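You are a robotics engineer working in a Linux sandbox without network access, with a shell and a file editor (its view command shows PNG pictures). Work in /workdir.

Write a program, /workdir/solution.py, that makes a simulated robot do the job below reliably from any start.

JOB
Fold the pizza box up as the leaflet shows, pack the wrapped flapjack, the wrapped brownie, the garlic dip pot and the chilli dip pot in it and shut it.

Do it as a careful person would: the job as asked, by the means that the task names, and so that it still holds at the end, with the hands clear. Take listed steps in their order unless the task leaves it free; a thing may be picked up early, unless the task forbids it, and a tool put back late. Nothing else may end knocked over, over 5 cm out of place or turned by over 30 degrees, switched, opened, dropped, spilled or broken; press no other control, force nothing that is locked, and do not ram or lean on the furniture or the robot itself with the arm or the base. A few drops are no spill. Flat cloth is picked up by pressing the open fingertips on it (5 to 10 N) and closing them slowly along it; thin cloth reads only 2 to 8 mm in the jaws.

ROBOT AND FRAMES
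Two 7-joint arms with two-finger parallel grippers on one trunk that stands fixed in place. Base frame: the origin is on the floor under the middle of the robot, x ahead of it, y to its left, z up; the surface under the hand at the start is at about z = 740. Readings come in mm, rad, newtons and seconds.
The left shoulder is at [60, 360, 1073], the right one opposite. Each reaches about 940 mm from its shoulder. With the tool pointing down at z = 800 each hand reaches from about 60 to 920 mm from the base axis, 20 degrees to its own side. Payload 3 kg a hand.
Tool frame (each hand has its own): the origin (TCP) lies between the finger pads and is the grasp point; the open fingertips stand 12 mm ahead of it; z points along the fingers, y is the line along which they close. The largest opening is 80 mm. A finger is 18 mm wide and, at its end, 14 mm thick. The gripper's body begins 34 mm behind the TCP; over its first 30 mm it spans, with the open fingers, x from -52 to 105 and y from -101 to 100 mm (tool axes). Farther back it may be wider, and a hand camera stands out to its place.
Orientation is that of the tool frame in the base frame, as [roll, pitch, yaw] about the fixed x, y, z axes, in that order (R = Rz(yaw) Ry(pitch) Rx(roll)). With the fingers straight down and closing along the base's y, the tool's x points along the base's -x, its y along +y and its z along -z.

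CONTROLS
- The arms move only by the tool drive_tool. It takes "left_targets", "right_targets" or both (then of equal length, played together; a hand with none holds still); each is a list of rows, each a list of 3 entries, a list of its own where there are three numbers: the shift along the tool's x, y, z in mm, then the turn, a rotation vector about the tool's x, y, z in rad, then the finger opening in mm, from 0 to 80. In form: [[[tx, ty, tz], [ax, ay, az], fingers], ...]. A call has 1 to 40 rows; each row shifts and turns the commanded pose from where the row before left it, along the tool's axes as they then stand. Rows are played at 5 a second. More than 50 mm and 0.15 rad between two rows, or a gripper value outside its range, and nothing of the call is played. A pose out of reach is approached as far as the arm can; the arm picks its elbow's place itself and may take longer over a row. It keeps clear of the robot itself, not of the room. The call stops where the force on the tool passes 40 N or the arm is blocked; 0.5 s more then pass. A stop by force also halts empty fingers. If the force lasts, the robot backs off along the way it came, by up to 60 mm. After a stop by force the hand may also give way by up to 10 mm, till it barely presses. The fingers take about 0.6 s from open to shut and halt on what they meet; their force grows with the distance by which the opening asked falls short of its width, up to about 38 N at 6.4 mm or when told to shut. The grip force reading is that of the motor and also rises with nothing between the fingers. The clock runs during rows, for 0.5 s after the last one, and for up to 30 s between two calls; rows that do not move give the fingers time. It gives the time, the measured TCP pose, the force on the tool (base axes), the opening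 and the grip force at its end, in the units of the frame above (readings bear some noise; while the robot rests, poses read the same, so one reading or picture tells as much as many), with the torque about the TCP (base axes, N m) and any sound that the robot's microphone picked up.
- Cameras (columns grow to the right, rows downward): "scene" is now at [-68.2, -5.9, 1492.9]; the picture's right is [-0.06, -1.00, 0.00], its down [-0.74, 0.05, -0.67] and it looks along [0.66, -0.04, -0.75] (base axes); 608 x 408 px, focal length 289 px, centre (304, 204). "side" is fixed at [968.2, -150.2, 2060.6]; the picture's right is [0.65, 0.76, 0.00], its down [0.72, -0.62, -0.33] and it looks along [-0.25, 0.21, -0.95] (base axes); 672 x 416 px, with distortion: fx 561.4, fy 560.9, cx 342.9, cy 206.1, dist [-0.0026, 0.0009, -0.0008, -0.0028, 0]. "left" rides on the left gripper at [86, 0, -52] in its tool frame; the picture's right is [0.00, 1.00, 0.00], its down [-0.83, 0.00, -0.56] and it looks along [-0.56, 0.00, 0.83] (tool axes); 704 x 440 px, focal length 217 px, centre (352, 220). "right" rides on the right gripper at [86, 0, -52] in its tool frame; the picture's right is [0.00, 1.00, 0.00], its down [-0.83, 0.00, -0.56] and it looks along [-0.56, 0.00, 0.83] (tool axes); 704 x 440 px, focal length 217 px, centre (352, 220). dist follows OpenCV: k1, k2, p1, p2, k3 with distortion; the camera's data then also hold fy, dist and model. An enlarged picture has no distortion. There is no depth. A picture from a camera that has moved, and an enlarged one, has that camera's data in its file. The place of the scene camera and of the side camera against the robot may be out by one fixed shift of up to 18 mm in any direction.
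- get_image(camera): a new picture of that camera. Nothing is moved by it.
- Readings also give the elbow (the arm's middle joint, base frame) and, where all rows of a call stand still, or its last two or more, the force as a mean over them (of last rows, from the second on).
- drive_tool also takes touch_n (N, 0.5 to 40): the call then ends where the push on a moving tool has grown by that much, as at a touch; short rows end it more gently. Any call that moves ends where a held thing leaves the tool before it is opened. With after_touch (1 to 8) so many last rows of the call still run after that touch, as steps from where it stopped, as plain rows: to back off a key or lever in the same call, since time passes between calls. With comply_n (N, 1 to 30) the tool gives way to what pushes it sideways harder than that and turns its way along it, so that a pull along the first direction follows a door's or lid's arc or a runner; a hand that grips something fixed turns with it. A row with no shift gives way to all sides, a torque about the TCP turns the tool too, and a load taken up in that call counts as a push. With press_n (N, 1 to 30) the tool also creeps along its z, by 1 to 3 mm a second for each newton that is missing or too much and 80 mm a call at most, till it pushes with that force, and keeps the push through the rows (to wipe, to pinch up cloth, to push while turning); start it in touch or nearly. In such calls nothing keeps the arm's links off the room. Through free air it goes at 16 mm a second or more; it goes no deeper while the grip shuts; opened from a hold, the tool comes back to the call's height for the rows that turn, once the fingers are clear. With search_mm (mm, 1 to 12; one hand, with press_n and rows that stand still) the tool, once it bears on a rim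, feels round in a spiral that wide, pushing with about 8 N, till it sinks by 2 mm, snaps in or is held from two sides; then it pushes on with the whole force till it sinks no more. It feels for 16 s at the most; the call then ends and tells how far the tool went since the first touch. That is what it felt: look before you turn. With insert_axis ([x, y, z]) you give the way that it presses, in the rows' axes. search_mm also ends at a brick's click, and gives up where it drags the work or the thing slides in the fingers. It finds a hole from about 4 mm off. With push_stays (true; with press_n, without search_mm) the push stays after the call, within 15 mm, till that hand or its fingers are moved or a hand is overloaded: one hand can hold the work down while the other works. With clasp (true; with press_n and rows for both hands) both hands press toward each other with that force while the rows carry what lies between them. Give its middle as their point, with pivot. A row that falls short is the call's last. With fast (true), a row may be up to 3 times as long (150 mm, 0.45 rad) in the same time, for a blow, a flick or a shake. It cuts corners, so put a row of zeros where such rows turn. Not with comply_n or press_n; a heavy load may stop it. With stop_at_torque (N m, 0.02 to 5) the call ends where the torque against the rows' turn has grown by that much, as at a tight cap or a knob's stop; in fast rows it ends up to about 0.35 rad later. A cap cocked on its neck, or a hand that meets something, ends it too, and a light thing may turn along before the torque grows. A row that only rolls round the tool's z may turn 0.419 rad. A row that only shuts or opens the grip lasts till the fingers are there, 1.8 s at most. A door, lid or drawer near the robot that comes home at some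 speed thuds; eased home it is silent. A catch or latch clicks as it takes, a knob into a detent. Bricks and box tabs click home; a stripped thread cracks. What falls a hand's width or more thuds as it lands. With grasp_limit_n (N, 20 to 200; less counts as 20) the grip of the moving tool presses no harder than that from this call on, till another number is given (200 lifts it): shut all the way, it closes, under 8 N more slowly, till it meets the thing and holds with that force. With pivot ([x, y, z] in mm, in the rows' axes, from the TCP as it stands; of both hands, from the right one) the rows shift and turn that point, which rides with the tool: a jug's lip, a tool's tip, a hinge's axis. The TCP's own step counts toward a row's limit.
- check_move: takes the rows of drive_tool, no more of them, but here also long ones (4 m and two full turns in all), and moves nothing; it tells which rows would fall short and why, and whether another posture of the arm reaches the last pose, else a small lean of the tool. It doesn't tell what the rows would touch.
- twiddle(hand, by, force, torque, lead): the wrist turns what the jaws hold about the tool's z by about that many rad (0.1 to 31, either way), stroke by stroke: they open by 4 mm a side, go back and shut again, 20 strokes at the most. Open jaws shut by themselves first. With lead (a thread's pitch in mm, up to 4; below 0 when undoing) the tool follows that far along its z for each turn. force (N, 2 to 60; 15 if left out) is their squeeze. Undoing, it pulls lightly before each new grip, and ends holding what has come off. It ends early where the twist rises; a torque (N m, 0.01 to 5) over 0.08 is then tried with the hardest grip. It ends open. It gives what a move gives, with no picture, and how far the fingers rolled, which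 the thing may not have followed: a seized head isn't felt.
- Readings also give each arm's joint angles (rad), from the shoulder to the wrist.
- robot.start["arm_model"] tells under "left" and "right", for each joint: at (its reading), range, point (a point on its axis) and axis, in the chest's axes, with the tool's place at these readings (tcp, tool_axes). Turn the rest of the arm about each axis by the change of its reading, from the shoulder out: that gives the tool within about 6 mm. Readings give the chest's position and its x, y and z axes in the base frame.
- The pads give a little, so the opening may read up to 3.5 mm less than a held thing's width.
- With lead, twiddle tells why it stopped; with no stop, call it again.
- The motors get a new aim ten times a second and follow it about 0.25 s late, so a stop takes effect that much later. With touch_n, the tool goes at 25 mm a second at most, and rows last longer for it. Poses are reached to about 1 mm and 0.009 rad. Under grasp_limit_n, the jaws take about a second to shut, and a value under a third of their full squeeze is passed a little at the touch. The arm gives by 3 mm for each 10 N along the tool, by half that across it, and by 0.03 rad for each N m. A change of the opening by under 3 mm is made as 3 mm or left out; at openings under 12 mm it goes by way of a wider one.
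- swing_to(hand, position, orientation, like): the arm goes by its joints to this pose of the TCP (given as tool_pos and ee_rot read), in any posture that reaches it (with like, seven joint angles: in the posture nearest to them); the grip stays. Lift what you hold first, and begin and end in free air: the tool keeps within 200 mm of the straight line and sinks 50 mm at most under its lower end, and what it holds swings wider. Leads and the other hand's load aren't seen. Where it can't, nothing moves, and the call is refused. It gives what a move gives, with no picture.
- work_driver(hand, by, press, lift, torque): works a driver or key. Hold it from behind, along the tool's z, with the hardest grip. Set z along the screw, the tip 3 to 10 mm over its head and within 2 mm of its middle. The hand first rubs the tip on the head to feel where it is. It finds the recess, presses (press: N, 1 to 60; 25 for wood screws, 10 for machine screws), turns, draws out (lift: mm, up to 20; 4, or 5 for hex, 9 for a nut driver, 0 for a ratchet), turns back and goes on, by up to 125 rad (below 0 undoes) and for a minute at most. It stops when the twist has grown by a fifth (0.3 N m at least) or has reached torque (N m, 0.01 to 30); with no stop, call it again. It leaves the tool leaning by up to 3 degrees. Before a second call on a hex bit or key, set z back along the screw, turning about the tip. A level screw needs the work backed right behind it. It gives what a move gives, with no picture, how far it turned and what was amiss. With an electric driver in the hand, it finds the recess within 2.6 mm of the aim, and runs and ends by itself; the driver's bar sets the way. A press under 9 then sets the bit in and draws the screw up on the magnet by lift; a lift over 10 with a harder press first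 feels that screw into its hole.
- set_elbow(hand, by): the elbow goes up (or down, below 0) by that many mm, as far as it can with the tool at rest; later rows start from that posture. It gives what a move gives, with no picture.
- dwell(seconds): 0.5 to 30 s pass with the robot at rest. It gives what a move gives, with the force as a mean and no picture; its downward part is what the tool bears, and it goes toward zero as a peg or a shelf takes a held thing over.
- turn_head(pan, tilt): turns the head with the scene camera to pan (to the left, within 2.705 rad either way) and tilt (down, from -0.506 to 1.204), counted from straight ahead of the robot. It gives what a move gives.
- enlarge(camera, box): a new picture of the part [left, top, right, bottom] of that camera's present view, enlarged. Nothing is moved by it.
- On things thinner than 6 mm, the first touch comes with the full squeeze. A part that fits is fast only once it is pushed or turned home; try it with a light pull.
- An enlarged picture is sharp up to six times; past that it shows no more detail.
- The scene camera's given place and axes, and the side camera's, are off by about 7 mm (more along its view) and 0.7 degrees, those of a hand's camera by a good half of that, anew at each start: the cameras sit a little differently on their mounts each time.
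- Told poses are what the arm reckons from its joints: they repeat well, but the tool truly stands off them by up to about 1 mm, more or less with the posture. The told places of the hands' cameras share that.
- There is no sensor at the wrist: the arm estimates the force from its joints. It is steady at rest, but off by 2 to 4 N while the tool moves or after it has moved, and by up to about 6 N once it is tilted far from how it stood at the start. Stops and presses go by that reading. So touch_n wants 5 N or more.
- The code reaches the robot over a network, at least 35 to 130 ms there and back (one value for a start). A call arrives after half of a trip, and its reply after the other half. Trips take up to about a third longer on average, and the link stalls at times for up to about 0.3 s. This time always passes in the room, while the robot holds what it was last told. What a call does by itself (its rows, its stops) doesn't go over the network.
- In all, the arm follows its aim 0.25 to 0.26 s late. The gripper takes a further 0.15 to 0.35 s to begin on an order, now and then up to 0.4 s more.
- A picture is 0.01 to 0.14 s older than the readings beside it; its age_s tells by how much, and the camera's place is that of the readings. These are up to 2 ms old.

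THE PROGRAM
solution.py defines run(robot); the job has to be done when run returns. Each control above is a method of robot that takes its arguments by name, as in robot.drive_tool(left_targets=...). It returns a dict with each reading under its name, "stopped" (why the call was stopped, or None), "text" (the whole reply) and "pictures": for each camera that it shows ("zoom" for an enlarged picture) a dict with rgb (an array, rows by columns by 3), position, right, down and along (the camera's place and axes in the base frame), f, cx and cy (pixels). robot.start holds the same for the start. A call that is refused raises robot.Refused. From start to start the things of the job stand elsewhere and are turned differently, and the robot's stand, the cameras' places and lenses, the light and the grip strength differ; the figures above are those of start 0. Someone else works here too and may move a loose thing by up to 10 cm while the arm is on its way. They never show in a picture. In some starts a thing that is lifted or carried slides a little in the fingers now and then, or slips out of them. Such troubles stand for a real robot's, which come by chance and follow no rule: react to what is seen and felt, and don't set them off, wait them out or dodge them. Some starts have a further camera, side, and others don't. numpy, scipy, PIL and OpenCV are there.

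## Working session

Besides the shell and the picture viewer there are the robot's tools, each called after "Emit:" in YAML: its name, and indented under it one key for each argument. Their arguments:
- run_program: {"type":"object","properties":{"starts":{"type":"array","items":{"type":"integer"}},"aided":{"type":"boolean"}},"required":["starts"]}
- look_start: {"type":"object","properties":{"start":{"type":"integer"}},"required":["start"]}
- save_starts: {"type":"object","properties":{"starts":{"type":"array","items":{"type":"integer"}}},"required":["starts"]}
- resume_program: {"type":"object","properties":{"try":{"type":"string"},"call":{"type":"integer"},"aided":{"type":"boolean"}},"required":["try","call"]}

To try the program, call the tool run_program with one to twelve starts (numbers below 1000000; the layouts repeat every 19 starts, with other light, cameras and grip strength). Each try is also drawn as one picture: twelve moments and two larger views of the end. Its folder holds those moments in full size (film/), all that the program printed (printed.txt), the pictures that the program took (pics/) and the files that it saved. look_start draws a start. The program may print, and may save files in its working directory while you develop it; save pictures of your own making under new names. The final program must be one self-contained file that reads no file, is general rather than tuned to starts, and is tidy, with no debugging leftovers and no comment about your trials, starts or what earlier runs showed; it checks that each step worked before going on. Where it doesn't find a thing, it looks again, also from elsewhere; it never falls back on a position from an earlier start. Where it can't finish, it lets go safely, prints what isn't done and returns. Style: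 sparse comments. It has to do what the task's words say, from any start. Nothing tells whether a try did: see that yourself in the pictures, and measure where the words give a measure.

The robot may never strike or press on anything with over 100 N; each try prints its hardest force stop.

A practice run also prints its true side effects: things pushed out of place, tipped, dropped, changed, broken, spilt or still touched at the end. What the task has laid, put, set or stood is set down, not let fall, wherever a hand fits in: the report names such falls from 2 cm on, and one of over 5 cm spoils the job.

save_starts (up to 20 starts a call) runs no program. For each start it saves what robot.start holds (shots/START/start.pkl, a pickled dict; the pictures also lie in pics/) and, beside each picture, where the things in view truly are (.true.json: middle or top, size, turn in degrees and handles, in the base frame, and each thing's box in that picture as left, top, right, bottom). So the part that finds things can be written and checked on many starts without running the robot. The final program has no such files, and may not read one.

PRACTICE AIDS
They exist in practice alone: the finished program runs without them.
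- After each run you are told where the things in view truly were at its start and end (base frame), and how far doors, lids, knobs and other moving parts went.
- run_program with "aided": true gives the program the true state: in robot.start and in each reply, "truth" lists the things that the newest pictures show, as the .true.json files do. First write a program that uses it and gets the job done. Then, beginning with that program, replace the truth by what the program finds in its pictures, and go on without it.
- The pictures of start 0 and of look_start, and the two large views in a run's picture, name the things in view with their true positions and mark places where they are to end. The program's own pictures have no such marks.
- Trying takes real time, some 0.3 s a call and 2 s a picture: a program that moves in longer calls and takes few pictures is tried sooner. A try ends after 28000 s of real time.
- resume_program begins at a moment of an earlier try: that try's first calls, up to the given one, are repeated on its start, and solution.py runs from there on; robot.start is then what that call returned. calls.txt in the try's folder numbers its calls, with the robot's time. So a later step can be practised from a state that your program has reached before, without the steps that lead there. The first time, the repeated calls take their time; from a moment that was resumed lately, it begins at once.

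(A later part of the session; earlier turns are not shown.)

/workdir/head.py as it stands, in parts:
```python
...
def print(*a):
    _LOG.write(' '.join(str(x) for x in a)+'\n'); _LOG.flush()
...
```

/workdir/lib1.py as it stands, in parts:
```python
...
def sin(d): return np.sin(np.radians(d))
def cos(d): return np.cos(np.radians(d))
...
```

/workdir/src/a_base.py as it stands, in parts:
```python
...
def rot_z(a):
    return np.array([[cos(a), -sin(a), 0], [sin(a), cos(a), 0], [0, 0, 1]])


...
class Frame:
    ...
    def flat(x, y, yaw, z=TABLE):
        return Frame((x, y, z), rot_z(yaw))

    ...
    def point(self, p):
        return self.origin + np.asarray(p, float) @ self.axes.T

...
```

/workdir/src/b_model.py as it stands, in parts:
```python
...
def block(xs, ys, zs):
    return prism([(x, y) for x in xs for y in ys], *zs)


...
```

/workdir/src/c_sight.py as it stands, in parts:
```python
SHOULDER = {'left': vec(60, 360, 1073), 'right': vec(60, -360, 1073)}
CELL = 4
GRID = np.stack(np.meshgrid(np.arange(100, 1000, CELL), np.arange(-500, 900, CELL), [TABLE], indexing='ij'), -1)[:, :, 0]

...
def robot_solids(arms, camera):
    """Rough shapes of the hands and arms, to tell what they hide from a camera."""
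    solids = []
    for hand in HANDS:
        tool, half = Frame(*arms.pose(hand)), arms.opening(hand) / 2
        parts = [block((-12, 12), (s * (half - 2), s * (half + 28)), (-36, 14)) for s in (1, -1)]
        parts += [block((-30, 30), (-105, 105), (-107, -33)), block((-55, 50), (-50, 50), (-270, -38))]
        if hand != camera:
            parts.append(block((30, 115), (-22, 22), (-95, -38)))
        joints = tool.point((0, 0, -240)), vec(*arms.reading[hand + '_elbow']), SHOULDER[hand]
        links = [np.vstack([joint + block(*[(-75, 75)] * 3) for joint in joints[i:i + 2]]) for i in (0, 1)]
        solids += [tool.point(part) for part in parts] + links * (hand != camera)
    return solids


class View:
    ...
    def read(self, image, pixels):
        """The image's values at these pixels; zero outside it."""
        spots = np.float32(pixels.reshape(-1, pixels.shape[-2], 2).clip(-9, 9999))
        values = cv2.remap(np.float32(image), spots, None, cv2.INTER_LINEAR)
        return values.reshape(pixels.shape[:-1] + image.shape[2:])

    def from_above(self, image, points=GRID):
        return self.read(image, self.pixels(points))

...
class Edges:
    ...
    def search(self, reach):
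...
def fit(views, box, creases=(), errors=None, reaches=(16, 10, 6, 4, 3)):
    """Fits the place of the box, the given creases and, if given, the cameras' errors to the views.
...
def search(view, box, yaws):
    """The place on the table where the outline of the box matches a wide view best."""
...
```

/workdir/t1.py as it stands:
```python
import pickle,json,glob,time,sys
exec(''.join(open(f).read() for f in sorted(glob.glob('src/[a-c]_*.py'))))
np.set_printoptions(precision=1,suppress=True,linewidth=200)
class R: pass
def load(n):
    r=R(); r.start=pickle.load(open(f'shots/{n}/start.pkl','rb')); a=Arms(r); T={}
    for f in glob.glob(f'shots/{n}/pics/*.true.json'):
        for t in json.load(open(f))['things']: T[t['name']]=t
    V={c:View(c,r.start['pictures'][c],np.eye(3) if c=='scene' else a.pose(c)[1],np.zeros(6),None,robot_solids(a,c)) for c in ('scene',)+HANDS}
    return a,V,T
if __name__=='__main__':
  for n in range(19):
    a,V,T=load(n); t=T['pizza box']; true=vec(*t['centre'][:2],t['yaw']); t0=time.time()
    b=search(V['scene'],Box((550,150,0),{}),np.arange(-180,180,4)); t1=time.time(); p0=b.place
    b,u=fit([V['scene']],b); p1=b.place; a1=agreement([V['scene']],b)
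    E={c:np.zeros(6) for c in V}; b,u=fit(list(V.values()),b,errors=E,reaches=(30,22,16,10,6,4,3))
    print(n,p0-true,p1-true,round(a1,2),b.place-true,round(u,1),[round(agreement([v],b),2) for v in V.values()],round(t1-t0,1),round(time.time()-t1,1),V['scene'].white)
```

View /workdir/v/a.png

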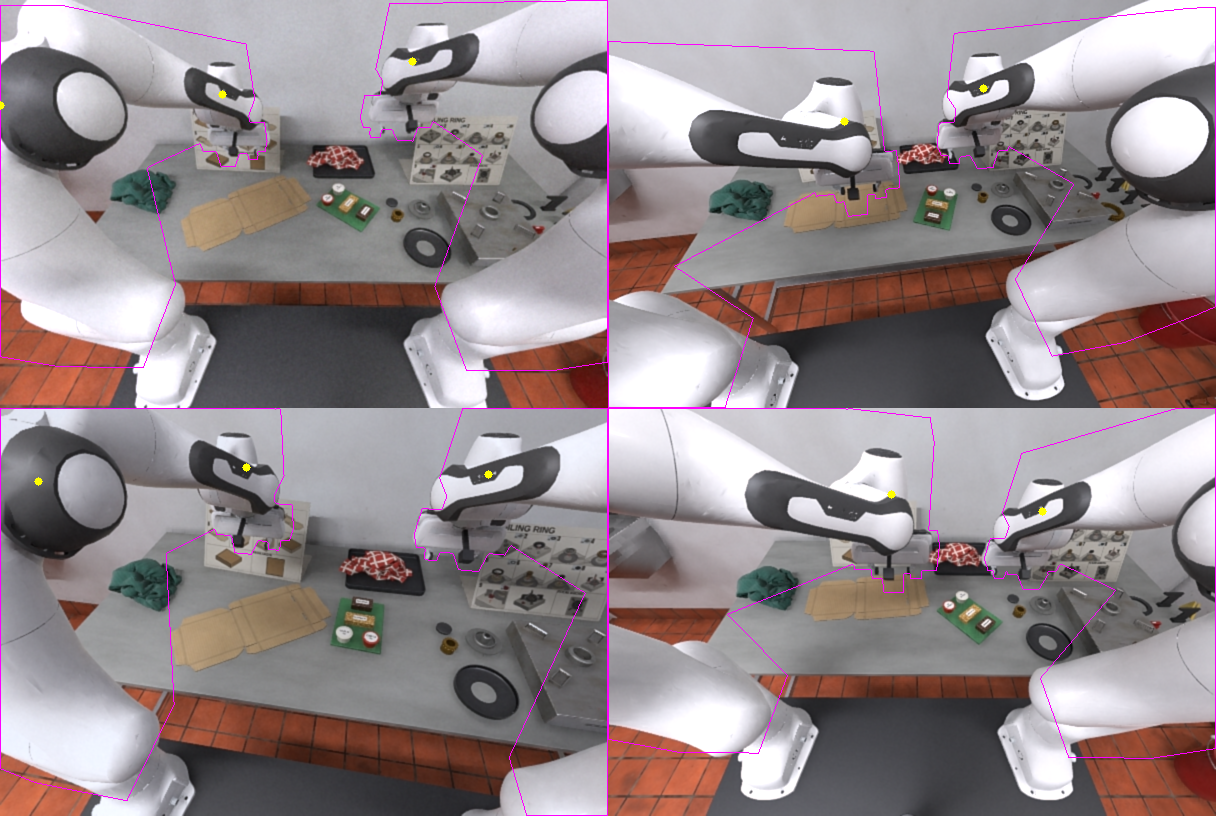

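```bash
cd /workdir && for f in e5 e6 e9 e10 e11 e12 e13 e4; do echo "--- $f"; grep -A14 '^def run' $f.py | cut -c1-260; done; cat L; for r in 037 042 043 047; do echo "== $r"; cut -c1-210 runs/${r}_start7/log.txt 2>/dev/null | head -0; ls runs/${r}_start7; done
```

```text
--- e5
def run(robot):
    b=Bot(robot); true_box(b)
    if 'FAKE' in globals():
        b.F=Frame((523,172,740),15); travel(b,{'left':b.F((0,45,80),T(90,12),0),'right':b.F((-100,-100,80),T(-90,20),0)})
    front(b); print('== front up',b.n,angles(b,True))
    if 'FAKE' in globals() or part(b,'front wall')>30: roll(b); print(angles(b,True))
--- e6
def run(robot):
    b=Bot(robot); true_box(b)
    drag(b,'left',(560,160)); sides(b); print('== sides done',b.n)
    b.go({'right':[(A([480,-200,900.]),T(270),0)]})
    carry(b,'left',Frame((520,170,740),15))
    print('== turned',b.n)
    ears(b); print('== ears done',b.n)
    b.rise(HANDS,830)
    b.go({'right':[b.F((-20,-290,130),T(-90,10),0)]})
    pitch(b,'left',1,-30,-96.5,32)
    print('== pitched',b.n)
    front(b); print('== front up',b.n,angles(b,True))
--- e9
def run(robot):
    b=Bot(robot); true_box(b)
    if 'FAKE' in globals():
        b.F=Frame((520,175,740),15); b.go({'left':[b.F((30,220,100),T(90,18),80)],'right':[b.F((-48,-186,120),T(180),30)]})
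    b.go({'right':[(A([430,-280,950.]),T(250),80)]})
    slide(b,'left',Frame((*GOAL[:2],740),GOAL[2]),head=HEAD); backwall(b,'left',HEAD); print('== back wall',b.n)
    wings(b,head=HEAD); print('== wings',b.n)
    b.go({'right':[(A([430,-280,950.]),T(270),80)]})
    flap(b,head=HEAD); print('== flap',b.n,angles(b,True)); view(b,'v3',at=(0,150,100),size=220)
--- e10
def run(robot):
    b=Bot(robot); F=true_box(b); print(angles(b,True))
    if 'FAKE' in globals():
        F=b.F=Frame((454,101,740),1); b.go({'left':[F((0,276,179),T(180),24)]})
    W=lambda g:F((0,-93.1,16),T(180),g)
    travel(b,{'right':W(40)},80); b.go({'right':[W(0)]+STILL*2},log='hold')
    overbend(b); print(angles(b)); view(b,'v0',at=(0,150,100),size=220)
    b.go({'right':[W(40)]+STILL,'left':[(A([420,480,960.]),T(180),0)]},log='open'); b.rise(['right'],850)
    print('== overbent',b.n)
    pack(b,'wrapped flapjack',42,(-32,33,90)); pack(b,'wrapped brownie',46,(38,-36,90))
    pack(b,'garlic dip pot',53,(-36,-49,60),-30); pack(b,'chilli dip pot',53,(39,42,-50),-30)
    b.go({'right':[(A([430,-280,950.]),T(270),80)]}); view(b,'v1',at=(0,0,40),size=180)
    print('== packed',b.n); shut(b)
--- e11
def run(robot):
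    b=Bot(robot); true_box(b)
    if 'FAKE' in globals():
        b.F=Frame((520,175,740),15); b.go({'left':[b.F((30,220,100),T(90,18),80)],'right':[b.F((-48,-186,120),T(180),30)]})
    b.go({'right':[(A([430,-280,950.]),T(250),80)]})
    slide(b,'left',Frame((*GOAL[:2],740),GOAL[2]),head=HEAD); backwall(b,'left',HEAD); print('== back wall',b.n)
    wings(b,head=HEAD); print('== wings',b.n)
    b.go({'right':[(A([430,-280,950.]),T(270),80)]})
    flap(b,head=HEAD); print('== flap',b.n,angles(b,True)); F=true_box(b)
    W=lambda g:F((0,-93.1,16),T(180),g)
    travel(b,{'right':W(40)},80); b.go({'right':[W(0)]+STILL*2},log='hold')
    overbend(b); print(angles(b)); view(b,'v0',at=(0,150,100),size=220)
    b.go({'right':[W(40)]+STILL,'left':[(A([420,480,960.]),T(180),0)]},log='open'); b.rise(['right'],850)
    print('== overbent',b.n)
    pack(b,'wrapped flapjack',42,(-32,33,90)); pack(b,'wrapped brownie',46,(38,-36,90))
--- e12
def run(robot):
    b=Bot(robot); b.pic('side'); F=true_box(b); print(angles(b,True))
    if 'FAKE' in globals():
        F=b.F=Frame((450,101,740),0); b.go({'left':[F((0,276,179),T(180),24)]})
    b.go({'left':[(A([420,480,960.]),T(180),0)]})
    pack(b,'wrapped flapjack',42,(-32,33,90)); pack(b,'wrapped brownie',46,(38,-36,90))
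    pack(b,'garlic dip pot',53,(-36,-49,60),-30); pack(b,'chilli dip pot',53,(39,42,-50),-30)
    b.go({'right':[(A([430,-150,900.]),T(270),20)]},grasp_limit_n=200); b.pic('side')
    print('== packed',b.n); shut(b)
--- e13
def run(robot):
    b=Bot(robot); b.pic('side'); F=true_box(b); print(angles(b,True))
    if 'FAKE' in globals():
        F=b.F=Frame((450,101,740),0); b.go({'left':[(A([420,480,960.]),T(180),0)],'right':[(A([430,-150,900.]),T(270),20)]})
    shut(b)
--- e4
def run(robot):
    b=Bot(robot); true_box(b)
    drag(b,'left',(560,160)); sides(b); print('== sides done',b.n)
    b.go({'right':[(A([480,-200,900.]),T(270),0)]})
    carry(b,'left',Frame((520,170,740),15))
    print('== turned',b.n)
    ears(b); print('== ears done',b.n); view(b,'v0')
    front(b); print(angles(b,True))
#!/bin/bash
d=$(ls -d runs/* | tail -1); cut -c1-${1:-190} $d/log.txt
== 037
calls.txt
film
film.png
joints.txt
log.txt
pics
printed.txt
solution.py
v0.png
v1.png
== 042
calls.txt
film
film.png
joints.txt
log.txt
printed.txt
solution.py
== 043
calls.txt
film
film.png
joints.txt
log.txt
pics
printed.txt
solution.py
v0.png
v2.png
v3.png
== 047
calls.txt
film
film.png
joints.txt
log.txt
pics
printed.txt
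solution.py
v0.png
v1.png
v2.png
```

```bash
cd /workdir && cut -c1-170 runs/037_start7/log.txt | head -110 | grep -v '^ *$' | awk 'NR>0' | sed -e 's/  */ /g' | cut -c1-150
```

```text
[3 6.1] press l [-0.2 -0.4 3.4] e[-0.2 -0.4 5.4] F[ 1.4 3.6 13.9] o0 
[4 8.8] drag l [-41.8 41.5 3.3] e[ 1.2 -3.4 5.3] F[ 6.1 -5. 13.8] o0 (567.0, 162.0, 741.0, 89.0, 0)
[566. 161. 740.] 88.0
[8 16.5] press r [-24.2 -73.9 4.9] e[ 0.3 -1.8 10.2] F[-3.9 3.6 18.2] o0 
[9 18.7] push l [ 130.3 -114.4 0.5] e[ 5.7 -1.5 2.5] F[11.4 -4.2 4.5] o80 (r F[-4.1 3. 18.1]) 
[10 19.8] push 11.7 l [ 128.2 -114.6 0.7] e[ 7.6 -1.7 2.7] F[16.6 -3.1 5.4] o80 (r F[-6.9 3.8 18.3]) (568.0, 160.0, 741.0, 89.0, 0)
[11 21.0] push 13.7 l [ 127.4 -114.8 0.5] e[ 8.8 -1.9 2.5] F[18.9 -2.7 5.4] o80 (r F[-8.3 3.6 18.4]) 
[12 23.7] lift l [ 114.5 -112.9 16.9] e[ 0.6 -0.1 -0.9] F[-0.8 -1. -0.5] o80 (r F[-6.7 0.8 17.1]) (569.0, 158.0, 741.0, 90.0, 0) Rs=3.8
[13 25.0] off l [ 138.1 -112.4 2.7] e[-0.1 0.5 -0.3] F[-0.7 0.2 0.1] o80 (r F[-7.4 0.8 17.6]) 
[14 29.0] over l [ 69.5 -113.4 22.4] e[ 1.4 -0.6 2.1] F[ 3.8 -3. 4.8] o80 (r F[-9.4 2. 17.9]) (568.0, 156.0, 741.0, 90.0, 0) Rs=133.4
[15 30.1] more 144 l [ 68.8 -113.3 21.6] e[ 2.1 -0.5 3.1] F[ 4.5 -2.7 6.3] o80 (r F[-9.6 1.7 17.6]) Rfe=-2.0 Rs=135.4 Rbe=-2.0
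[16 31.3] more 148 l [ 68.3 -113.4 20.6] e[ 2.8 -0.7 4. ] F[ 4.6 -1.4 9.1] o80 (r F[-9.4 1.5 17.4]) Rfe=-6.2 Rs=137.5 Rbe=-6.2
[17 32.4] more 152 l [ 67. -113.6 19.5] e[ 2.7 -0.8 4.8] F[ 5.7 -0.6 11.8] o80 (r F[-9.2 1.4 17.3]) Rfe=-12.8 Rs=140.6 Rbe=-12.8
[18 33.5] more 156 l [ 66.3 -113.5 18.7] e[ 3. -0.8 6.1] F[ 6.6 0.3 13.3] o80 (r F[-9.2 1.2 17.2]) Rfe=-18.0 Rs=142.6 Rbe=-18.0
[19 34.7] more 160 l [ 65.4 -113.6 17.5] e[ 2.9 -0.9 7. ] F[ 8.6 1.6 14.3] o80 (r F[-9.2 1.1 17.2]) Rfe=-25.4 Rs=145.5 Rbe=-25.3
[20 35.8] more 164 l [ 64.7 -113.8 16.3] e[ 2.9 -1.1 7.9] F[ 8. 2.2 17.1] o80 (r F[-9.1 1. 17. ]) Rfe=-32.4 Rs=147.9 Rbe=-32.3
Rfe=-62.0 Rs=155.5 Rbe=-62.0
[22 41.9] back l [ 130.5 -112.5 38.4] e[ 0.3 0.4 -0.4] F[-1.8 -2.2 -1.2] o80 (r F[-7.6 0.7 16.5]) Rfe=-29.0 Rs=90.5 Rbe=-29.0
[25 47.9] press l [ 24.7 -72.7 6. ] e[ 0.2 -0.7 11.3] F[-0.1 8.7 25.3] o0 
[26 49.0] press l [ 24.7 -72.7 6.1] e[ 0.2 -0.7 9.1] F[-0.3 7. 20.9] o0 
[27 51.2] push r [-130.5 -115. -0.4] e[-5.9 -2.1 1.6] F[-11.6 -0.6 6.3] o80 (l F[ 0.6 5.4 20.1]) 
[28 52.3] push 11.7 r [-128.3 -115.5 -0.5] e[-7.7 -2.6 1.5] F[-15.5 -1.1 5. ] o80 (l F[ 3.1 3.3 18.7]) (570.0, 160.0, 741.0, 90.0, 0)
[29 53.5] push 14.3 r [-126.7 -116.2 -0.3] e[-8.7 -3.3 1.7] F[-17.6 -0.7 6.9] o80 (l F[ 5.2 2.4 17.5]) 
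[30 54.6] push 15.8 r [-126.2 -116.4 -0.4] e[-9.6 -3.5 1.6] F[-18.7 -1.9 6.6] o80 (l F[ 6.1 2.2 17.2]) 
[31 57.1] lift r [-122. -115.1 13.2] e[-9.6 -2.2 -3.9] F[-17.1 -1.5 -2.2] o80 (l F[ 8.5 3. 16.9]) (570.0, 164.0, 741.0, 90.0, 0) Ls=20.5
[32 58.5] off r [-139.4 -113.9 3.5] e[-1.2 -1. 0.5] F[-0.9 -0.6 1.4] o80 (l F[ 5.6 1.7 17.3]) (570.0, 162.0, 741.0, 90.0, 0) Ls=4.1
[33 62.5] over r [ -71.3 -114.9 22.2] e[-3.1 -2. 1.9] F[-6.8 -2. 3.1] o80 (l F[ 6. 1.4 16.9]) Ls=129.2
[34 63.6] more 144 r [ -69.9 -115.1 20.9] e[-3.1 -2.2 2.4] F[-6.5 -1.1 4. ] o80 (l F[ 6.3 1.2 16.5]) Ls=133.4
[35 64.7] more 148 r [ -68.9 -114.7 19.7] e[-3.4 -1.9 3.1] F[-7.4 -0.1 6.7] o80 (l F[ 6.3 1. 16.4]) Lfe=-3.0 Ls=136.0 Lbe=-3.0
[36 65.9] more 152 r [ -67.8 -114.8 19.1] e[-3.5 -2. 4.4] F[-8.1 0.8 9. ] o80 (l F[ 6.2 0.8 16.2]) Lfe=-7.9 Ls=138.3 Lbe=-7.9
[37 67.0] more 156 r [ -67.1 -115. 18. ] e[-3.8 -2.2 5.4] F[-8.4 1.4 10.6] o80 (l F[ 6.2 0.6 16.2]) Lfe=-13.7 Ls=141.0 Lbe=-13.7
[38 68.2] more 160 r [ -66.3 -114.9 17. ] e[-3.8 -2.2 6.5] F[-9.1 1.8 12.5] o80 (l F[ 6.3 0.5 16. ]) Lfe=-19.0 Ls=143.0 Lbe=-18.9
[39 69.3] more 164 r [ -65.6 -114.9 16. ] e[-3.8 -2.2 7.6] F[-9.9 2.9 14.5] o80 (l F[ 6.2 0.3 15.8]) Lfe=-26.0 Ls=145.7 Lbe=-26.0
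[40 70.5] more 168 r [ -64.9 -115.1 15.1] e[-3.7 -2.4 8.9] F[-9.7 2.8 16.6] o80 (l F[ 6.2 0.2 15.8]) Lfe=-32.4 Ls=147.9 Lbe=-32.3
Lfe=-59.8 Ls=154.8 Lbe=-59.7
[42 76.7] back r [-131. -113.4 39. ] e[-0.9 -0.5 0.2] F[-1.1 -1.2 1.7] o80 (l F[ 5.4 0.6 16.7]) Lfe=-27.7 Ls=90.3 Lbe=-27.7
== sides done 43
[47 86.2] pinch l [93.5 0.6 15.9] e[ 0.5 0.6 -0.1] F[-0.1 -1. 0. ] o3 (570.0, 164.0, 742.0, 90.0, 0)
[48 88.9] carry l [ 31.8 -38.3 16.1] e[0. 0.1 0.1] F[-0.4 -0.8 -0.1] o3 (520.0, 170.0, 742.0, 15.0, 0) Rs=89.8
[49 90.5] open l [ 31.8 -38.2 15.4] e[ 0.2 0.2 -0.6] F[-0.4 -0.6 0.3] o40 
== turned 50
[53 96.9] press r [ 1.2 -45.8 4.3] e[ 1.2 -0.7 6.3] F[-3. -3.5 13.8] o0 
[56 102.1] ear l [67.4 69.2 15.5] e[-0.5 0.3 -0.5] F[ 1.1 -0.8 -0.5] o0 (r F[-3.4 -3.3 14.4]) Rbe=162.5 Rs=86.6
[58 107.8] back l [ 64. 105.8 15.7] e[-0.5 -0. -0.3] F[ 0.5 -1.9 -0.5] o0 (r F[-3.3 -4.3 14.7]) Rbe=94.8
[61 113.4] ear l [-68.9 68.8 14.7] e[-1. -0.2 -1.3] F[ 1.6 0.5 -0.1] o0 (r F[-2.8 -2.5 14.3]) Lbe=165.0 Ls=84.9 Rbe=93.9
[63 119.1] back l [-65.1 106.1 14.6] e[-0.6 0.2 -1.4] F[ 0.4 -2. -1.1] o0 (r F[-2.9 -3.8 14.6]) Lbe=96.2
[66 123.6] press l [-0.1 45. 4.9] e[-0.1 -0. 6.9] F[-4.6 -0.9 20.1] o0 Lbe=95.3
[67 124.7] press l [ 0. 45. 5.] e[-0. -0.1 3.4] F[-2.5 -1.6 12.5] o0 
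[70 130.1] ear r [ 68.2 -69.2 14.6] e[ 0.4 -0.2 -1.4] F[-0.7 -0.6 0. ] o0 (l F[-1.7 -2.5 12.3]) Rfe=163.1
Rs=85.3
[72 135.8] back r [ 64.8 -105.7 15.5] e[ 0.3 0.2 -0.5] F[ 1.2 -0.6 0.5] o0 (l F[-0.9 -1. 12.4]) Rfe=94.6
[75 141.2] ear r [-67.8 -69.3 15.1] e[ 0.1 -0.3 -0.9] F[ 2. -1.1 0.4] o0 (l F[-0.4 -2.4 11.1]) Lfe=163.4 Ls=85.8
[77 146.9] back r [ -64.2 -105.9 14.6] e[ 0.3 -0.1 -1.4] F[-0.5 -0.6 0.5] o0 (l F[-0.5 -1.5 11.4]) Lfe=95.0
== ears done 77
[82 153.7] pinch l [ 92.8 -29.8 12.5] e[-0.2 0.2 -1.5] F[ 1.1 0.7 -0.5] o3 (522.0, 172.0, 742.0, 15.0, 0) Rs=90.0 Lfe=94.2
[83 155.6] pitch l [ 91.2 -48. 46.9] e[-0.3 -0.4 0.9] F[0.5 0.4 5.6] o3 (525.0, 154.0, 792.0, 15.0, 31) Rfe=93.4 Fw=27.7 Top=2.8 In=0.8 Bw=-2.4
(525.0, 155.0, 792.0, 15.0, 30) Rs=90.2 Rfe=93.4 Rbe=93.9 Fw=27.8 Top=2.6 In=0.8 Lfe=93.7 Bw=-2.4 Ls=85.2
[87 161.0] back l [ 91. -30.6 14. ] e[-0.5 -0.7 0. ] F[ 1.3 -0.2 2.6] o3 (520.0, 170.0, 742.0, 15.0, 0) Fw=12.3 Top=1.4 Bw=0.4
[88 162.5] open l [ 91.1 -29.7 12.7] e[-0.4 0.3 -1.3] F[ 0.2 -0.7 0.8] o40 
== pitched 89
[92 168.2] press l [30. 62.2 5.6] e[-0.1 0.1 10.1] F[-9. -0.9 28.5] o0 
[93 169.4] press l [30.1 62.1 5.7] e[0. 0.1 6.2] F[-7. -1.3 20.6] o0 
[94 170.9] touch r [ -19.7 -186.5 1.5] e[ 0.2 -1.9 -0. ] F[ 0.5 -5.3 5.1] o0 (l F[-6.4 -1.6 20.3]) 
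[95 172.3] up 30 r [ -19.8 -176. 22.6] e[ 0.1 -2.6 -1.7] F[-0.5 -5.4 1.5] o0 (l F[-4.7 -2.1 19.4]) In=4.7 Top=5.7 Fw=22.6
[96 173.6] up 45 r [ -19.4 -163.1 39.9] e[ 0.5 -3. -1.7] F[-2.1 -7.8 3.1] o0 (l F[-4.3 -1.7 19.4]) In=9.3 Top=10.7 Fw=33.1
[97 175.0] up 60 r [ -19.7 -144.1 54.1] e[ 0.2 -1.3 -0.7] F[ 0.8 -4.3 2.1] o0 (l F[-4. -1.7 19.5]) (522.0, 172.0, 741.0, 15.0, 0) Fw=49.7
[98 176.3] up 75 r [ -20.1 -123.6 61.1] e[-0.1 -0.9 -2.1] F[ 0.2 -2.7 1.1] o0 (l F[-4. -1.9 19.2]) In=5.0 Top=6.4 Fw=70.1
[99 177.5] over 0 68 r [ -19.7 -105.6 64.9] e[ 0.3 -0.5 -1.6] F[-1.2 -3.5 1.3] o0 (l F[-4.1 -1.9 19.7]) Fw=86.6
[100 178.4] over -12 68 r [-19.3 -94.8 66.2] e[ 0.7 -1.6 -0.3] F[ 1.8 -6.1 2.5] o0 (l F[-3.7 -1.4 19.1]) In=9.4 Top=12.7 Fw=91.1 Lfe=98.8 Rfe=98.5
[101 179.4] over -25 65 r [-19.5 -82.6 62.3] e[ 0.4 -2.5 -1.2] F[ 1.9 -5.7 1.9] o0 (l F[-3.5 -1.2 19.2]) In=11.5 Top=33.5 Lfe=110.3 Rs=89.5 Rfe=112.1
[102 180.3] over -34 55 r [-19.3 -73.3 53.2] e[ 0.6 -2.2 -0.3] F[ 0.2 -5.2 3.4] o0 (l F[-3.9 -0.9 19.4]) Top=56.0
[103 181.2] over -40 42 r [-18.6 -68.4 45.6] e[ 1.4 -3.2 5.1] F[ -4. -10.9 13.5] o0 (l F[-2.9 -0.7 18.6]) In=9.2 Top=75.3 Fw=91.8 Rfe=114.0
[106 187.2] back r [ -19.6 -105.5 96.9] e[ 0.3 -0.4 -1.6] F[0.6 1.1 1.4] o0 (l F[-3.1 0.1 19.5]) In=1.4 Top=42.7 Fw=52.2 Lfe=94.2 Rfe=93.9 Ls=86.6
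== front up 106 (522.0, 172.0, 741.0, 15.0, 0) Rbe=93.8 In=1.4 Bw=0.0 Top=42.7 Rs=89.4 Fw=52.2 Lfe=94.2 Lbe=95.2 Rfe=93.9 Ls=86.6
```

```bash
cd /workdir && for r in 041 042 051; do echo "== $r"; sed -e 's/  */ /g' -e 's/ e\[[^]]*\]//g' runs/${r}_start7/log.txt | cut -c1-170; done; echo == 047;  sed -e 's/  */ /g' -e 's/ e\[[^]]*\]//g' runs/047_start7/log.txt | cut -c1-130 | head -48; grep -A12 '^def run' runs/041_start7/solution.py; grep -A8 '^def run' runs/039_start7/solution.py
```

```text
== 041
resync left [-2.1 -0.1 -7.7]
[8 220.9] down 43 r [-48. -93.5 42.5] F[ 0.9 -1. 1.8] o0 Lfe=89.0 In=65.0 Top=58.8 Fw=51.7 Lbe=95.2 Rbe=93.8 Ls=90.5 Rfe=89.2 Rs=90.6
[9 222.0] down 41 r [-47.9 -93.1 41.5] F[-0.1 -1.8 4.1] o0 
[10 223.2] down 39 r [-47.8 -92.8 41.3] F[-1. -2.4 7.4] o0 Lfe=90.1 In=65.8 Rfe=90.2
[11 224.3] down 37 r [-47.8 -92.3 41.2] F[-2.5 -3.6 10.9] o0 Lfe=92.6 In=68.1 Top=56.8 Fw=52.8 Rfe=92.7
[12 225.5] down 35 r [-47.7 -92. 41. ] F[-3.3 -2.7 13.3] o0 Lfe=94.8 In=68.8 Rfe=95.0
[13 226.6] down 33 r [-47.4 -91.7 40.7] F[-5. -3.6 17.5] o0 Lfe=97.4 Top=55.8 Fw=54.0 Rfe=97.5
112, 0.129, -1.347]
left_elbow: [215.0, 429.2, 1352.0]
right_tool_pos: [499.9, 71.2, 792.7]
right_ee_rot: [3.142, 0.0, -2.883]
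right_ft_force: [-3.8, -4.4, 17.5]
right_mean force: [-3.86, -4.72, 17.54]
right_ft_torque: [0.37, 0.27, -0.17]
right_opening: 0.0
right_finger_force: 31.7
right_joint angles: [0.641, 0.635, 0.133, 1.944, -0.147, 0.572, 0.613]
right_elbow: [256.8, -200.0, 1279.1]
right joints allow a turn about the tool's z of: [2.094, -4.712]
chest position: [-0.7, 0.1, 1073.1]
chest axes: [[1.0, 0.0, 0.0004], [0.0, 1.0, 0.0001], [-0.0004, -0.0001, 1.0]]
head pan, tilt: [0.066, 0.871]
['stopped', 'text', 't', 'left_tool_pos', 'left_ee_rot', 'left_ft_force', 'left_mean force', 'left_ft_torque', 'left_opening', 'left_finger_force', 'left_joint angles', '
[14 228.2] off r [ -48.8 -255.8 130.1] F[-0.2 -1.2 -0.3] o0 In=62.0
(521.0, 172.0, 742.0, 15.0, 0) Ls=90.5 Lbe=95.2 Lfe=94.4 In=62.0 Bw=-0.0 Fw=52.5 Top=55.7 Rs=90.6 Rbe=93.8 Rfe=94.0
== 042
resync left [-2.2 -0.1 -7.8]
[3 208.6] roll 4 r [-47.4 -93.1 13.6] F[-0.6 -3.2 12.7] o9 Lfe=89.9 In=107.5 Fw=90.6 Top=72.8 Ls=90.6 Rbe=93.8
41.6 9.4 [0.64, 0.48, -0.18]
[4 209.8] roll 8 r [-47.4 -93.2 13.4] F[-0.1 -2.2 11.4] o10 In=102.7 Top=77.8
41.5 10.1 [0.88, -0.03, -0.34]
[5 210.9] roll 12 r [-47.3 -93.7 13. ] F[-0.1 -4.4 12.8] o12 ['heard: click, click'] (521.0, 174.0, 741.0, 15.0, 0) In=100.7 Top=79.9
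42.0 11.5 [0.93, 0.81, 0.04]
[6 212.1] roll 16 r [-47.3 -94.1 12.9] F[-1.1 -4.5 13.1] o13 
42.1 12.9 [0.99, 0.37, 0.01]
[7 213.2] roll 20 r [-47.2 -94.9 12.5] F[-1.7 -4. 14.3] o14 In=99.9 Top=80.7
42.2 14.3 [1.17, 0.3, -0.12]
[8 215.5] open r [-48. -94.7 11.5] F[-1.3 -1.4 10.2] o30 Fw=89.3 In=98.5
[9 217.3] off r [ -48.9 -185.9 117.3] F[-0.2 -0.3 0.8] o30 
(520.0, 175.0, 742.0, 15.0, 0) Lid=0.0 Rw=0.0 Top=80.3 Lfe=89.5 Fw=89.3 Bw=-0.0 In=98.5 Rbe=93.8 Fl=0.0 Lw=0.0
== 051
(449.0, 101.0, 741.0, 0.0, 0) Fl=63.6 Top=79.5 Fw=89.4 In=99.3 Lid=-0.9 Lw=98.5 Rw=98.1 Ls=90.7 Rs=90.8
[4 372.1] hold r [-92.4 -58.3 22.7] F[ 1.8 -0.7 0.2] o3 Lbe=94.4 Bw=32.6 Rbe=93.1
[5 374.3] behind l [ -0. 297.6 73.3] F[ 0.4 -1.8 -2.1] o0 Ls=90.0
[6 377.4] lid l [ 0.7 18.7 175. ] F[ 2.1 1.1 -0.2] o0 Lid=30.6 Bw=90.8
[7 379.6] slide l [ 0.6 97.1 82.3] F[ 1.3 -0.7 -1.6] o80 Lid=32.3
[8 380.9] open r [-92.2 -58.3 22.7] F[ 0.9 -1.2 1.6] o20 
[9 382.9] leave r [ -0.2 -170.6 54.6] F[-0.2 -1.2 0.5] o0 (449.0, 98.0, 741.0, 0.0, 0) Lid=31.5
[10 384.8] down l [ 1.2 69.9 44.2] F[ 2.3 -1.5 3.3] o80 Lid=70.7
[13 386.0] near r [ -0.5 -122.8 43.3] F[ 2.1 -0.9 0.2] o0 
[14 387.2] tuck -100 r [ -0.3 -107.5 43.5] F[ 1.9 -1.1 0.7] o0 
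[15 388.1] tuck -92 r [ -1. -100.2 43.4] F[ 0. -2.6 0.6] o0 Fl=68.0 Lid=70.0
[16 389.1] tuck -86 r [ -0.1 -94.3 43.6] F[ 1.8 -5.3 0.5] o0 Fl=79.6 Lid=68.8
[17 389.8] tuck -81 r [ 0.1 -90.9 44.3] F[ 0.4 -7.1 1.2] o0 Fw=90.7 Fl=86.1 Lid=68.1
[18 390.8] lower 77 l [ 1.7 70.5 45.4] F[ 1.3 5.4 12.2] o80 Fl=88.0 Rbe=93.9
[19 391.7] lower 80 l [ 1.2 69. 41.4] F[ 0.9 5.5 11.8] o80 Fl=100.6 Fw=90.0 Lid=72.5
[20 392.7] lower 83 l [ 1.3 67.5 35.1] F[-0.7 3.2 5.3] o80 Fl=116.3 Lid=79.4
[22 394.4] out r [ -0.5 -127.7 70.9] F[ 1.2 -0.5 0.9] o0 Fl=93.9 Fw=89.3 Lid=80.8
[23 395.6] over r [ -0.2 -68.1 57.6] F[ 0.8 -0.7 1.8] o0 Bw=87.0 Fl=88.9 Lid=88.7
[24 396.5] press 56 r [ -0.1 -67.6 51.9] F[ 1.5 -1.1 2.2] o0 Fl=87.5 Lid=90.9 Rbe=90.3 Lbe=90.0
[25 397.5] press 50 r [ -0.1 -67.9 45.9] F[-0.2 -1.3 2.1] o0 Fl=86.4 Lid=92.8 Rbe=89.3 Lbe=89.3
[26 398.3] press 46 r [ -0.1 -68. 41.8] F[ 0.5 -1.2 1.7] o0 Fl=85.3 Lid=94.1
[27 399.0] press 43 r [ -0.2 -67.9 38.3] F[ 1.1 -1.4 2.4] o0 Fl=84.5 Lid=95.0
[28 400.1] left off l [ 0.6 121. 130.1] F[ 2.1 -1. -1.1] o80 
(449.0, 98.0, 741.0, 0.0, 0) Top=79.9 Fl=84.5 Fw=89.3 Lid=95.0 Rw=97.9 Lw=98.2 Rs=90.8 Ls=89.9 Bw=87.0 Rbe=89.3
[30 405.8] up r [ -0.1 -67.9 51.1] F[ 0.8 -1. -0.8] o0 
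[31 407.6] up r [ -0.5 -207.3 146.1] F[1.3 0.6 2. ] o0 
(449.0, 98.0, 741.0, 0.0, 0) Bw=87.0 Rbe=89.3 Lbe=89.3 Lid=95.0 Top=79.9 Fw=89.3 Fl=84.5 Rw=97.9 Lw=98.2
(449.0, 98.0, 741.0, 0.0, 0) Bw=87.0 Rbe=89.3 Lbe=89.3 Lid=95.0 Top=79.9 Fw=89.3 Fl=84.5 Rw=97.9 Lw=98.2
(449.0, 98.0, 741.0, 0.0, 0) Bw=87.0 Rbe=89.3 Lbe=89.3 Lid=95.0 Top=79.9 Fw=89.3 Fl=84.5 Rw=97.9 Lw=98.2
(449.0, 98.0, 741.0, 0.0, 0) Bw=87.0 Rbe=89.3 Lbe=89.3 Lid=95.0 Top=79.9 Fw=89.3 Fl=84.5 Rw=97.9 Lw=98.2
== 047
[4 226.2] pinch l [ -0.4 -93.2 16.2] F[ 0. -0. -0.8] o9 In=100.0 Fw=89.5 Top=80.5 Lfe=89.5 Ls=90.7 Rs=90.9 Lbe=95.2 Rbe=93.8
[5 228.1] carry l [-111.6 -143.6 16.1] F[ 1.2 -0.7 -0.1] o9 (450.0, 101.0, 742.0, 0.0, 0)
[6 231.0] pitch l [ -0.5 112.8 192.3] F[ 3.9 -2.3 6.4] o9 (450.0, 202.0, 838.0, 0.0, 87) Fw=90.6 Bw=87.3 Lbe=94.4 Rbe=93.1

[8 237.5] back l [ 0.4 -93.8 18.3] F[0.3 0. 2.8] o9 (450.0, 100.0, 742.0, 0.0, 0) In=100.8 Fw=89.6 Top=79.8 Bw=33.2
[9 238.9] open l [ -0.5 -92.9 15.5] F[1.3 0.2 1.1] o40 In=99.3
== back wall 10
[13 246.7] pinch l [ 48.2 271.5 115.1] F[ 0.9 -2.3 -1. ] o3 Lid=-1.2 Bw=34.0
[14 250.6] near r [ 86. 241.4 95.2] F[1.4 0.3 1.1] o80 
[15 251.9] touch r [ 76.5 239.9 98.2] F[ 1.8 -0.7 0.9] o80 
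[16 253.1] wing 24 r [ 74.4 232.7 106.5] F[ 6.4 2.5 -4.2] o80 (445.0, 98.0, 743.0, -1.0, 1) Rw=12.2 Lid=-2.3
[17 254.4] wing 70 r [ 58.3 222.7 123. ] F[ 8.5 -0.5 -2.1] o80 (444.0, 100.0, 742.0, -1.0, 0) Rw=62.9 Bw=35.0
[18 255.6] wing 120 r [ 42.1 222.5 124.9] F[ 8.2 -2.3 2.3] o80 Rw=97.2 Lid=-0.7 Bw=33.2
[19 256.6] wing 150 r [ 31.8 227.1 119.4] F[ 4.7 -4.7 4.2] o80 Rw=125.5 Lid=1.8 Bw=31.0
[20 257.3] wing 160 r [ 29.5 230. 116.2] F[ 3.9 -5.7 6.7] o80 (447.0, 101.0, 743.0, 0.0, 1) Rw=137.1 Lid=2.7
[21 258.3] flat 5 r [ 27.6 232.7 112.2] F[ 1.5 -6.8 7. ] o80 Rw=150.7
[22 259.2] flat 2 r [ 26.5 234.4 109.6] F[ 0.3 -4.6 6.3] o80 Rw=160.4 Bw=30.2
[23 260.2] flat -1 r [ 26.3 235.9 107.7] F[-0.1 -7.3 9.8] o79 (449.0, 101.0, 744.0, 0.0, 1) Lid=3.7 Rw=166.5
[24 261.1] flat -4 r [ 26.1 237.5 105.9] F[-1.7 -8.1 10.9] o79 (450.0, 101.0, 746.0, 0.0, 2) Lid=5.4 Rw=169.3
[25 262.1] flat -7 r [ 26.5 239.1 104.5] F[ -1.7 -10. 11.8] o79 (l F[ 4.4 6.7 -3.4]) (452.0, 102.0, 749.0, 1.0, 4) Lid=7.4 Rw=172.

[27 265.4] back r [ 64. 192.7 170. ] F[ 1.2 -0.4 -0.1] o80 (449.0, 100.0, 742.0, 0.0, 0) Rw=98.2 Lid=0.3 Bw=32.7
[30 267.0] open l [ 48.5 271.4 115.4] F[ 1.7 -2.3 -1.8] o50 Lid=-0.5
[32 270.3] pinch l [-51.7 272.5 112.4] F[ 1.8 -0.2 -1.6] o3 
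[33 272.2] near r [-83.2 243.5 93.5] F[ 0.9 -0.9 2. ] o80 
[34 273.5] touch r [-75.2 242.5 94.8] F[-3.7 0.4 0.9] o80 (453.0, 101.0, 742.0, 0.0, 0)
[35 274.7] wing 24 r [-74.3 236.3 103. ] F[-5.9 3. -4.2] o80 (l F[ 9.5 -4.8 1.3]) (456.0, 99.0, 744.0, 1.0, 1) Lw=12.7 Fl=0.9 Lid=
[36 276.0] wing 70 r [-55.8 227. 120.4] F[-7.1 -0.7 -1.6] o80 (l F[ 7.8 -0.9 -1.4]) (457.0, 102.0, 742.0, 1.0, 0) Lw=68.0 Bw=34.4
[37 277.2] wing 120 r [-39.4 227. 121. ] F[-4.9 -2.6 3.3] o80 (l F[ 8. 0. -0.8]) Lw=107.5
[38 278.1] wing 150 r [-28.3 231.2 114.8] F[-4.5 -2.9 5.4] o80 (l F[ 7.1 0.9 -1.1]) Lw=141.9 Lid=-0.6 Bw=32.7
[39 278.9] wing 160 r [-25.7 233.3 111.7] F[-5.4 -4. 4.5] o80 Lw=153.3
[40 279.8] flat 5 r [-24.2 235.5 108.1] F[-2.6 -4. 6. ] o80 Lid=0.4 Lw=164.0 Bw=31.8
[41 280.8] flat 2 r [-24.1 236.9 106.8] F[-2.2 -6.1 7.9] o80 Lid=1.9 Lw=166.9
[42 281.7] flat -1 r [-23.9 238.2 105.4] F[-3.5 -8.3 8.2] o80 (l F[ 5.5 4.4 -0.7]) (455.0, 103.0, 746.0, 1.0, 2) Lid=3.3 Lw=169.9
[43 282.7] flat -4 r [-23.6 239.2 104.1] F[-4.4 -9.1 11.1] o80 (l F[ 6.2 4.5 -1.5]) (455.0, 104.0, 748.0, 1.0, 3) Lid=5.1 Lw=172.0

[45 286.1] back r [-61.5 196. 169.1] F[ 2. -0.4 2.3] o80 (451.0, 101.0, 741.0, 0.0, 0) Lw=98.6 Lid=-0.1 Bw=32.3
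[47 287.9] open l [-52.1 273.2 112.6] F[ 2.3 -0.2 -1. ] o50 
== wings 47
[50 293.3] pinch l [ -1.5 294.7 126. ] F[ 1.6 -2.3 -1. ] o3 
[51 296.6] flap l [ -1.6 275.1 126.7] F[ 1.6 1. -0.9] o3 (449.0, 102.0, 741.0, 0.0, 0) Fl=111.8 Bw=31.5

[53 302.9] back l [ -1.6 282.7 131.8] F[ 1.5 -1.6 0.2] o3 Fl=66.4 Lid=-0.9 Bw=32.6
[54 304.5] off l [ -1.5 276.1 179.5] F[ 1.7 -1.5 -0.7] o24 Fl=63.6
== flap 54 (449.0, 101.0, 741.0, 0.0, 0) Fl=63.6 Lid=-0.9 Rw=98.1 Lw=98.5 Bw=32.6 Rbe=93.1 Lbe=94.4
[57 310.1] hold r [ 0.4 -92.8 15.8] F[ 0.6 -0.5 0.8] o9 In=101.0
[58 312.8] near l [ -1.7 306.5 136. ] F[ 2.6 -1.9 -1.9] o34 
[59 314.2] push 325 l [ -1.6 290.3 125.5] F[ 1.1 0.4 -0.2] o34 Fl=78.9
def run(robot):
    b=Bot(robot); true_box(b); h='right'; E=b.F.sub(-48,-96.5,-90)
    P=lambda x,z,lean=0,g=0:E((x,0,z),T(-90,lean,0),g)
    b.go({h:[P(160,130,0,30)]})
    L=b.F((-48,10,60),T(90,18),80)
    travel(b,{'left':L},60); near(b,'v0','left',(-48,-90,15),60)
    b.go({'left':[b.F((-20,90,70),T(90,18),80)]})
    b.go({h:[P(-3.4,60)]})
    for z in (43,41,39,37,35,33): 
        b.go({h:[P(-3.4,z)]+STILL*2},step=5,log=f'down {z}')
        if b.force(h)[2]>22: break
    print(b.r['text'][-600:]); print([k for k in b.r])
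    b.go({h:[P(-3.4,60),P(160,130)]},log='off')
def run(robot):
    b=Bot(robot); true_box(b); h='right'
    if 'FAKE' in globals():
        b.F=Frame((523,172,740),15); travel(b,{'left':b.F((30,62,4),T(90,18),0),'right':b.F((-20,-105,65),T(-90,10),0)})
    roll(b); print(angles(b,True))
```

```bash
cd /workdir && python3 - <<'EOF'
import re
s=open('src/c_sight.py').read()
s=s.replace("""        links = [np.vstack([joint + block(*[(-75, 75)] * 3) for joint in joints[i:i + 2]]) for i in (0, 1)]
""","""        links = [np.vstack([joint + 85 * BALL for joint in joints[i:i + 2]]) for i in (0, 1)]
""").replace("CELL = 4\n","BALL = np.array([rot_z(a) @ (cos(b), 0, sin(b)) for a in range(0, 360, 45) for b in (-65, -22, 22, 65)])\nCELL = 4\n")
open('src/c_sight.py','w').write(s)
EOF
cat > t4.py <<'EOF'
exec(open('t1.py').read().split("if __name__")[0])
from PIL import Image
rows=[]
for n in (0,7,9,12,3,16):
    a,V,T=load(n); t=T['pizza box']; true=vec(*t['centre'][:2],t['yaw'])
    b=search(V['scene'],Box((550,150,0),{}),true[2:])
    E={c:np.zeros(6) for c in V}; b,u=fit(list(V.values()),b,errors=E,reaches=(30,22,16,10,6,4,3))
    row=[]
    for name in ('wrapped flapjack','wrapped brownie','garlic dip pot','chilli dip pot'):
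        t=T[name]; F=Frame.flat(*t['centre'][:2],t['yaw'],t['foot_top_z'][1])
        g=np.stack(np.meshgrid(np.arange(-65,65,1/3),np.arange(-35,35,1/3),[0]),-1)[:,:,0]
        im=V['right'].from_above(V['right'].rgb,F.point(g))
        if name[0]=='w': ring=im[105-55:105+55,195-100:195-80].reshape(-1,3)
        else: ring=im[100:110,195-76:195-68].reshape(-1,3)
        print(name[:9],np.round(np.median(ring,0),2).tolist(),np.round(np.percentile(im[90:120,170:220].reshape(-1,3),75,0),2).tolist(),end=' | ')
        im=(im*130).clip(0,255).astype('u1'); im[105,::30]=im[::30,195][0]=(0,0,255); im[105,15::30]=(0,0,255); im[15::30,195]=(0,0,255)
        row.append(im)
    rows.append(np.hstack(row)); print(V['right'].white)
Image.fromarray(np.vstack(rows)).save('v/a.png')
EOF
python3 t4.py | sed -e 's/\([0-9]\.[0-9][0-9]\)[0-9]*/\1/g'
```

```text
wrapped f [1.39, 1.12, 0.72] [1.67, 1.66, 1.67] | wrapped b [0.62, 0.47, 0.41] [1.66, 1.64, 1.64] | garlic di [1.52, 1.5, 1.46] [1.61, 1.61, 1.62] | chilli di [1.20, 0.68, 0.62] [1.64, 1.64, 1.67] | [134.5 141.2 139.8]
wrapped f [1.48, 1.19, 0.75] [1.66, 1.71, 1.76] | wrapped b [0.69, 0.52, 0.44] [1.60, 1.62, 1.67] | garlic di [1.74, 1.78, 1.98] [1.69, 1.74, 1.89] | chilli di [1.62, 1.17, 1.24] [1.66, 1.71, 1.83] | [146.8 142.2 126.2]
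wrapped f [1.23, 0.97, 0.61] [1.54, 1.50, 1.49] | wrapped b [0.50, 0.36, 0.28] [1.51, 1.48, 1.47] | garlic di [0.0, 0.0, 0.0] [0.0, 0.0, 0.0] | chilli di [0.0, 0.0, 0.0] [0.0, 0.0, 0.0] | [114.5 119.9 119.6]
wrapped f [1.45, 1.13, 0.68] [1.75, 1.74, 1.76] | wrapped b [0.67, 0.46, 0.37] [1.82, 1.82, 1.87] | garlic di [1.66, 1.63, 1.58] [1.73, 1.72, 1.76] | chilli di [1.20, 0.41, 0.34] [1.63, 1.62, 1.65] | [131.8 129.3 116.2]
wrapped f [1.38, 1.11, 0.72] [1.69, 1.63, 1.64] | wrapped b [0.63, 0.49, 0.43] [1.71, 1.64, 1.66] | garlic di [1.62, 1.58, 1.54] [1.69, 1.64, 1.67] | chilli di [1.33, 0.82, 0.81] [1.72, 1.66, 1.70] | [136.  145.5 143.6]
wrapped f [1.34, 1.07, 0.66] [1.52, 1.54, 1.58] | wrapped b [0.61, 0.49, 0.43] [1.46, 1.47, 1.50] | garlic di [0.63, 0.87, 0.68] [1.53, 1.57, 1.64] | chilli di [0.87, 0.44, 0.37] [1.5, 1.51, 1.59] | [162.7 159.7 149.9]
```

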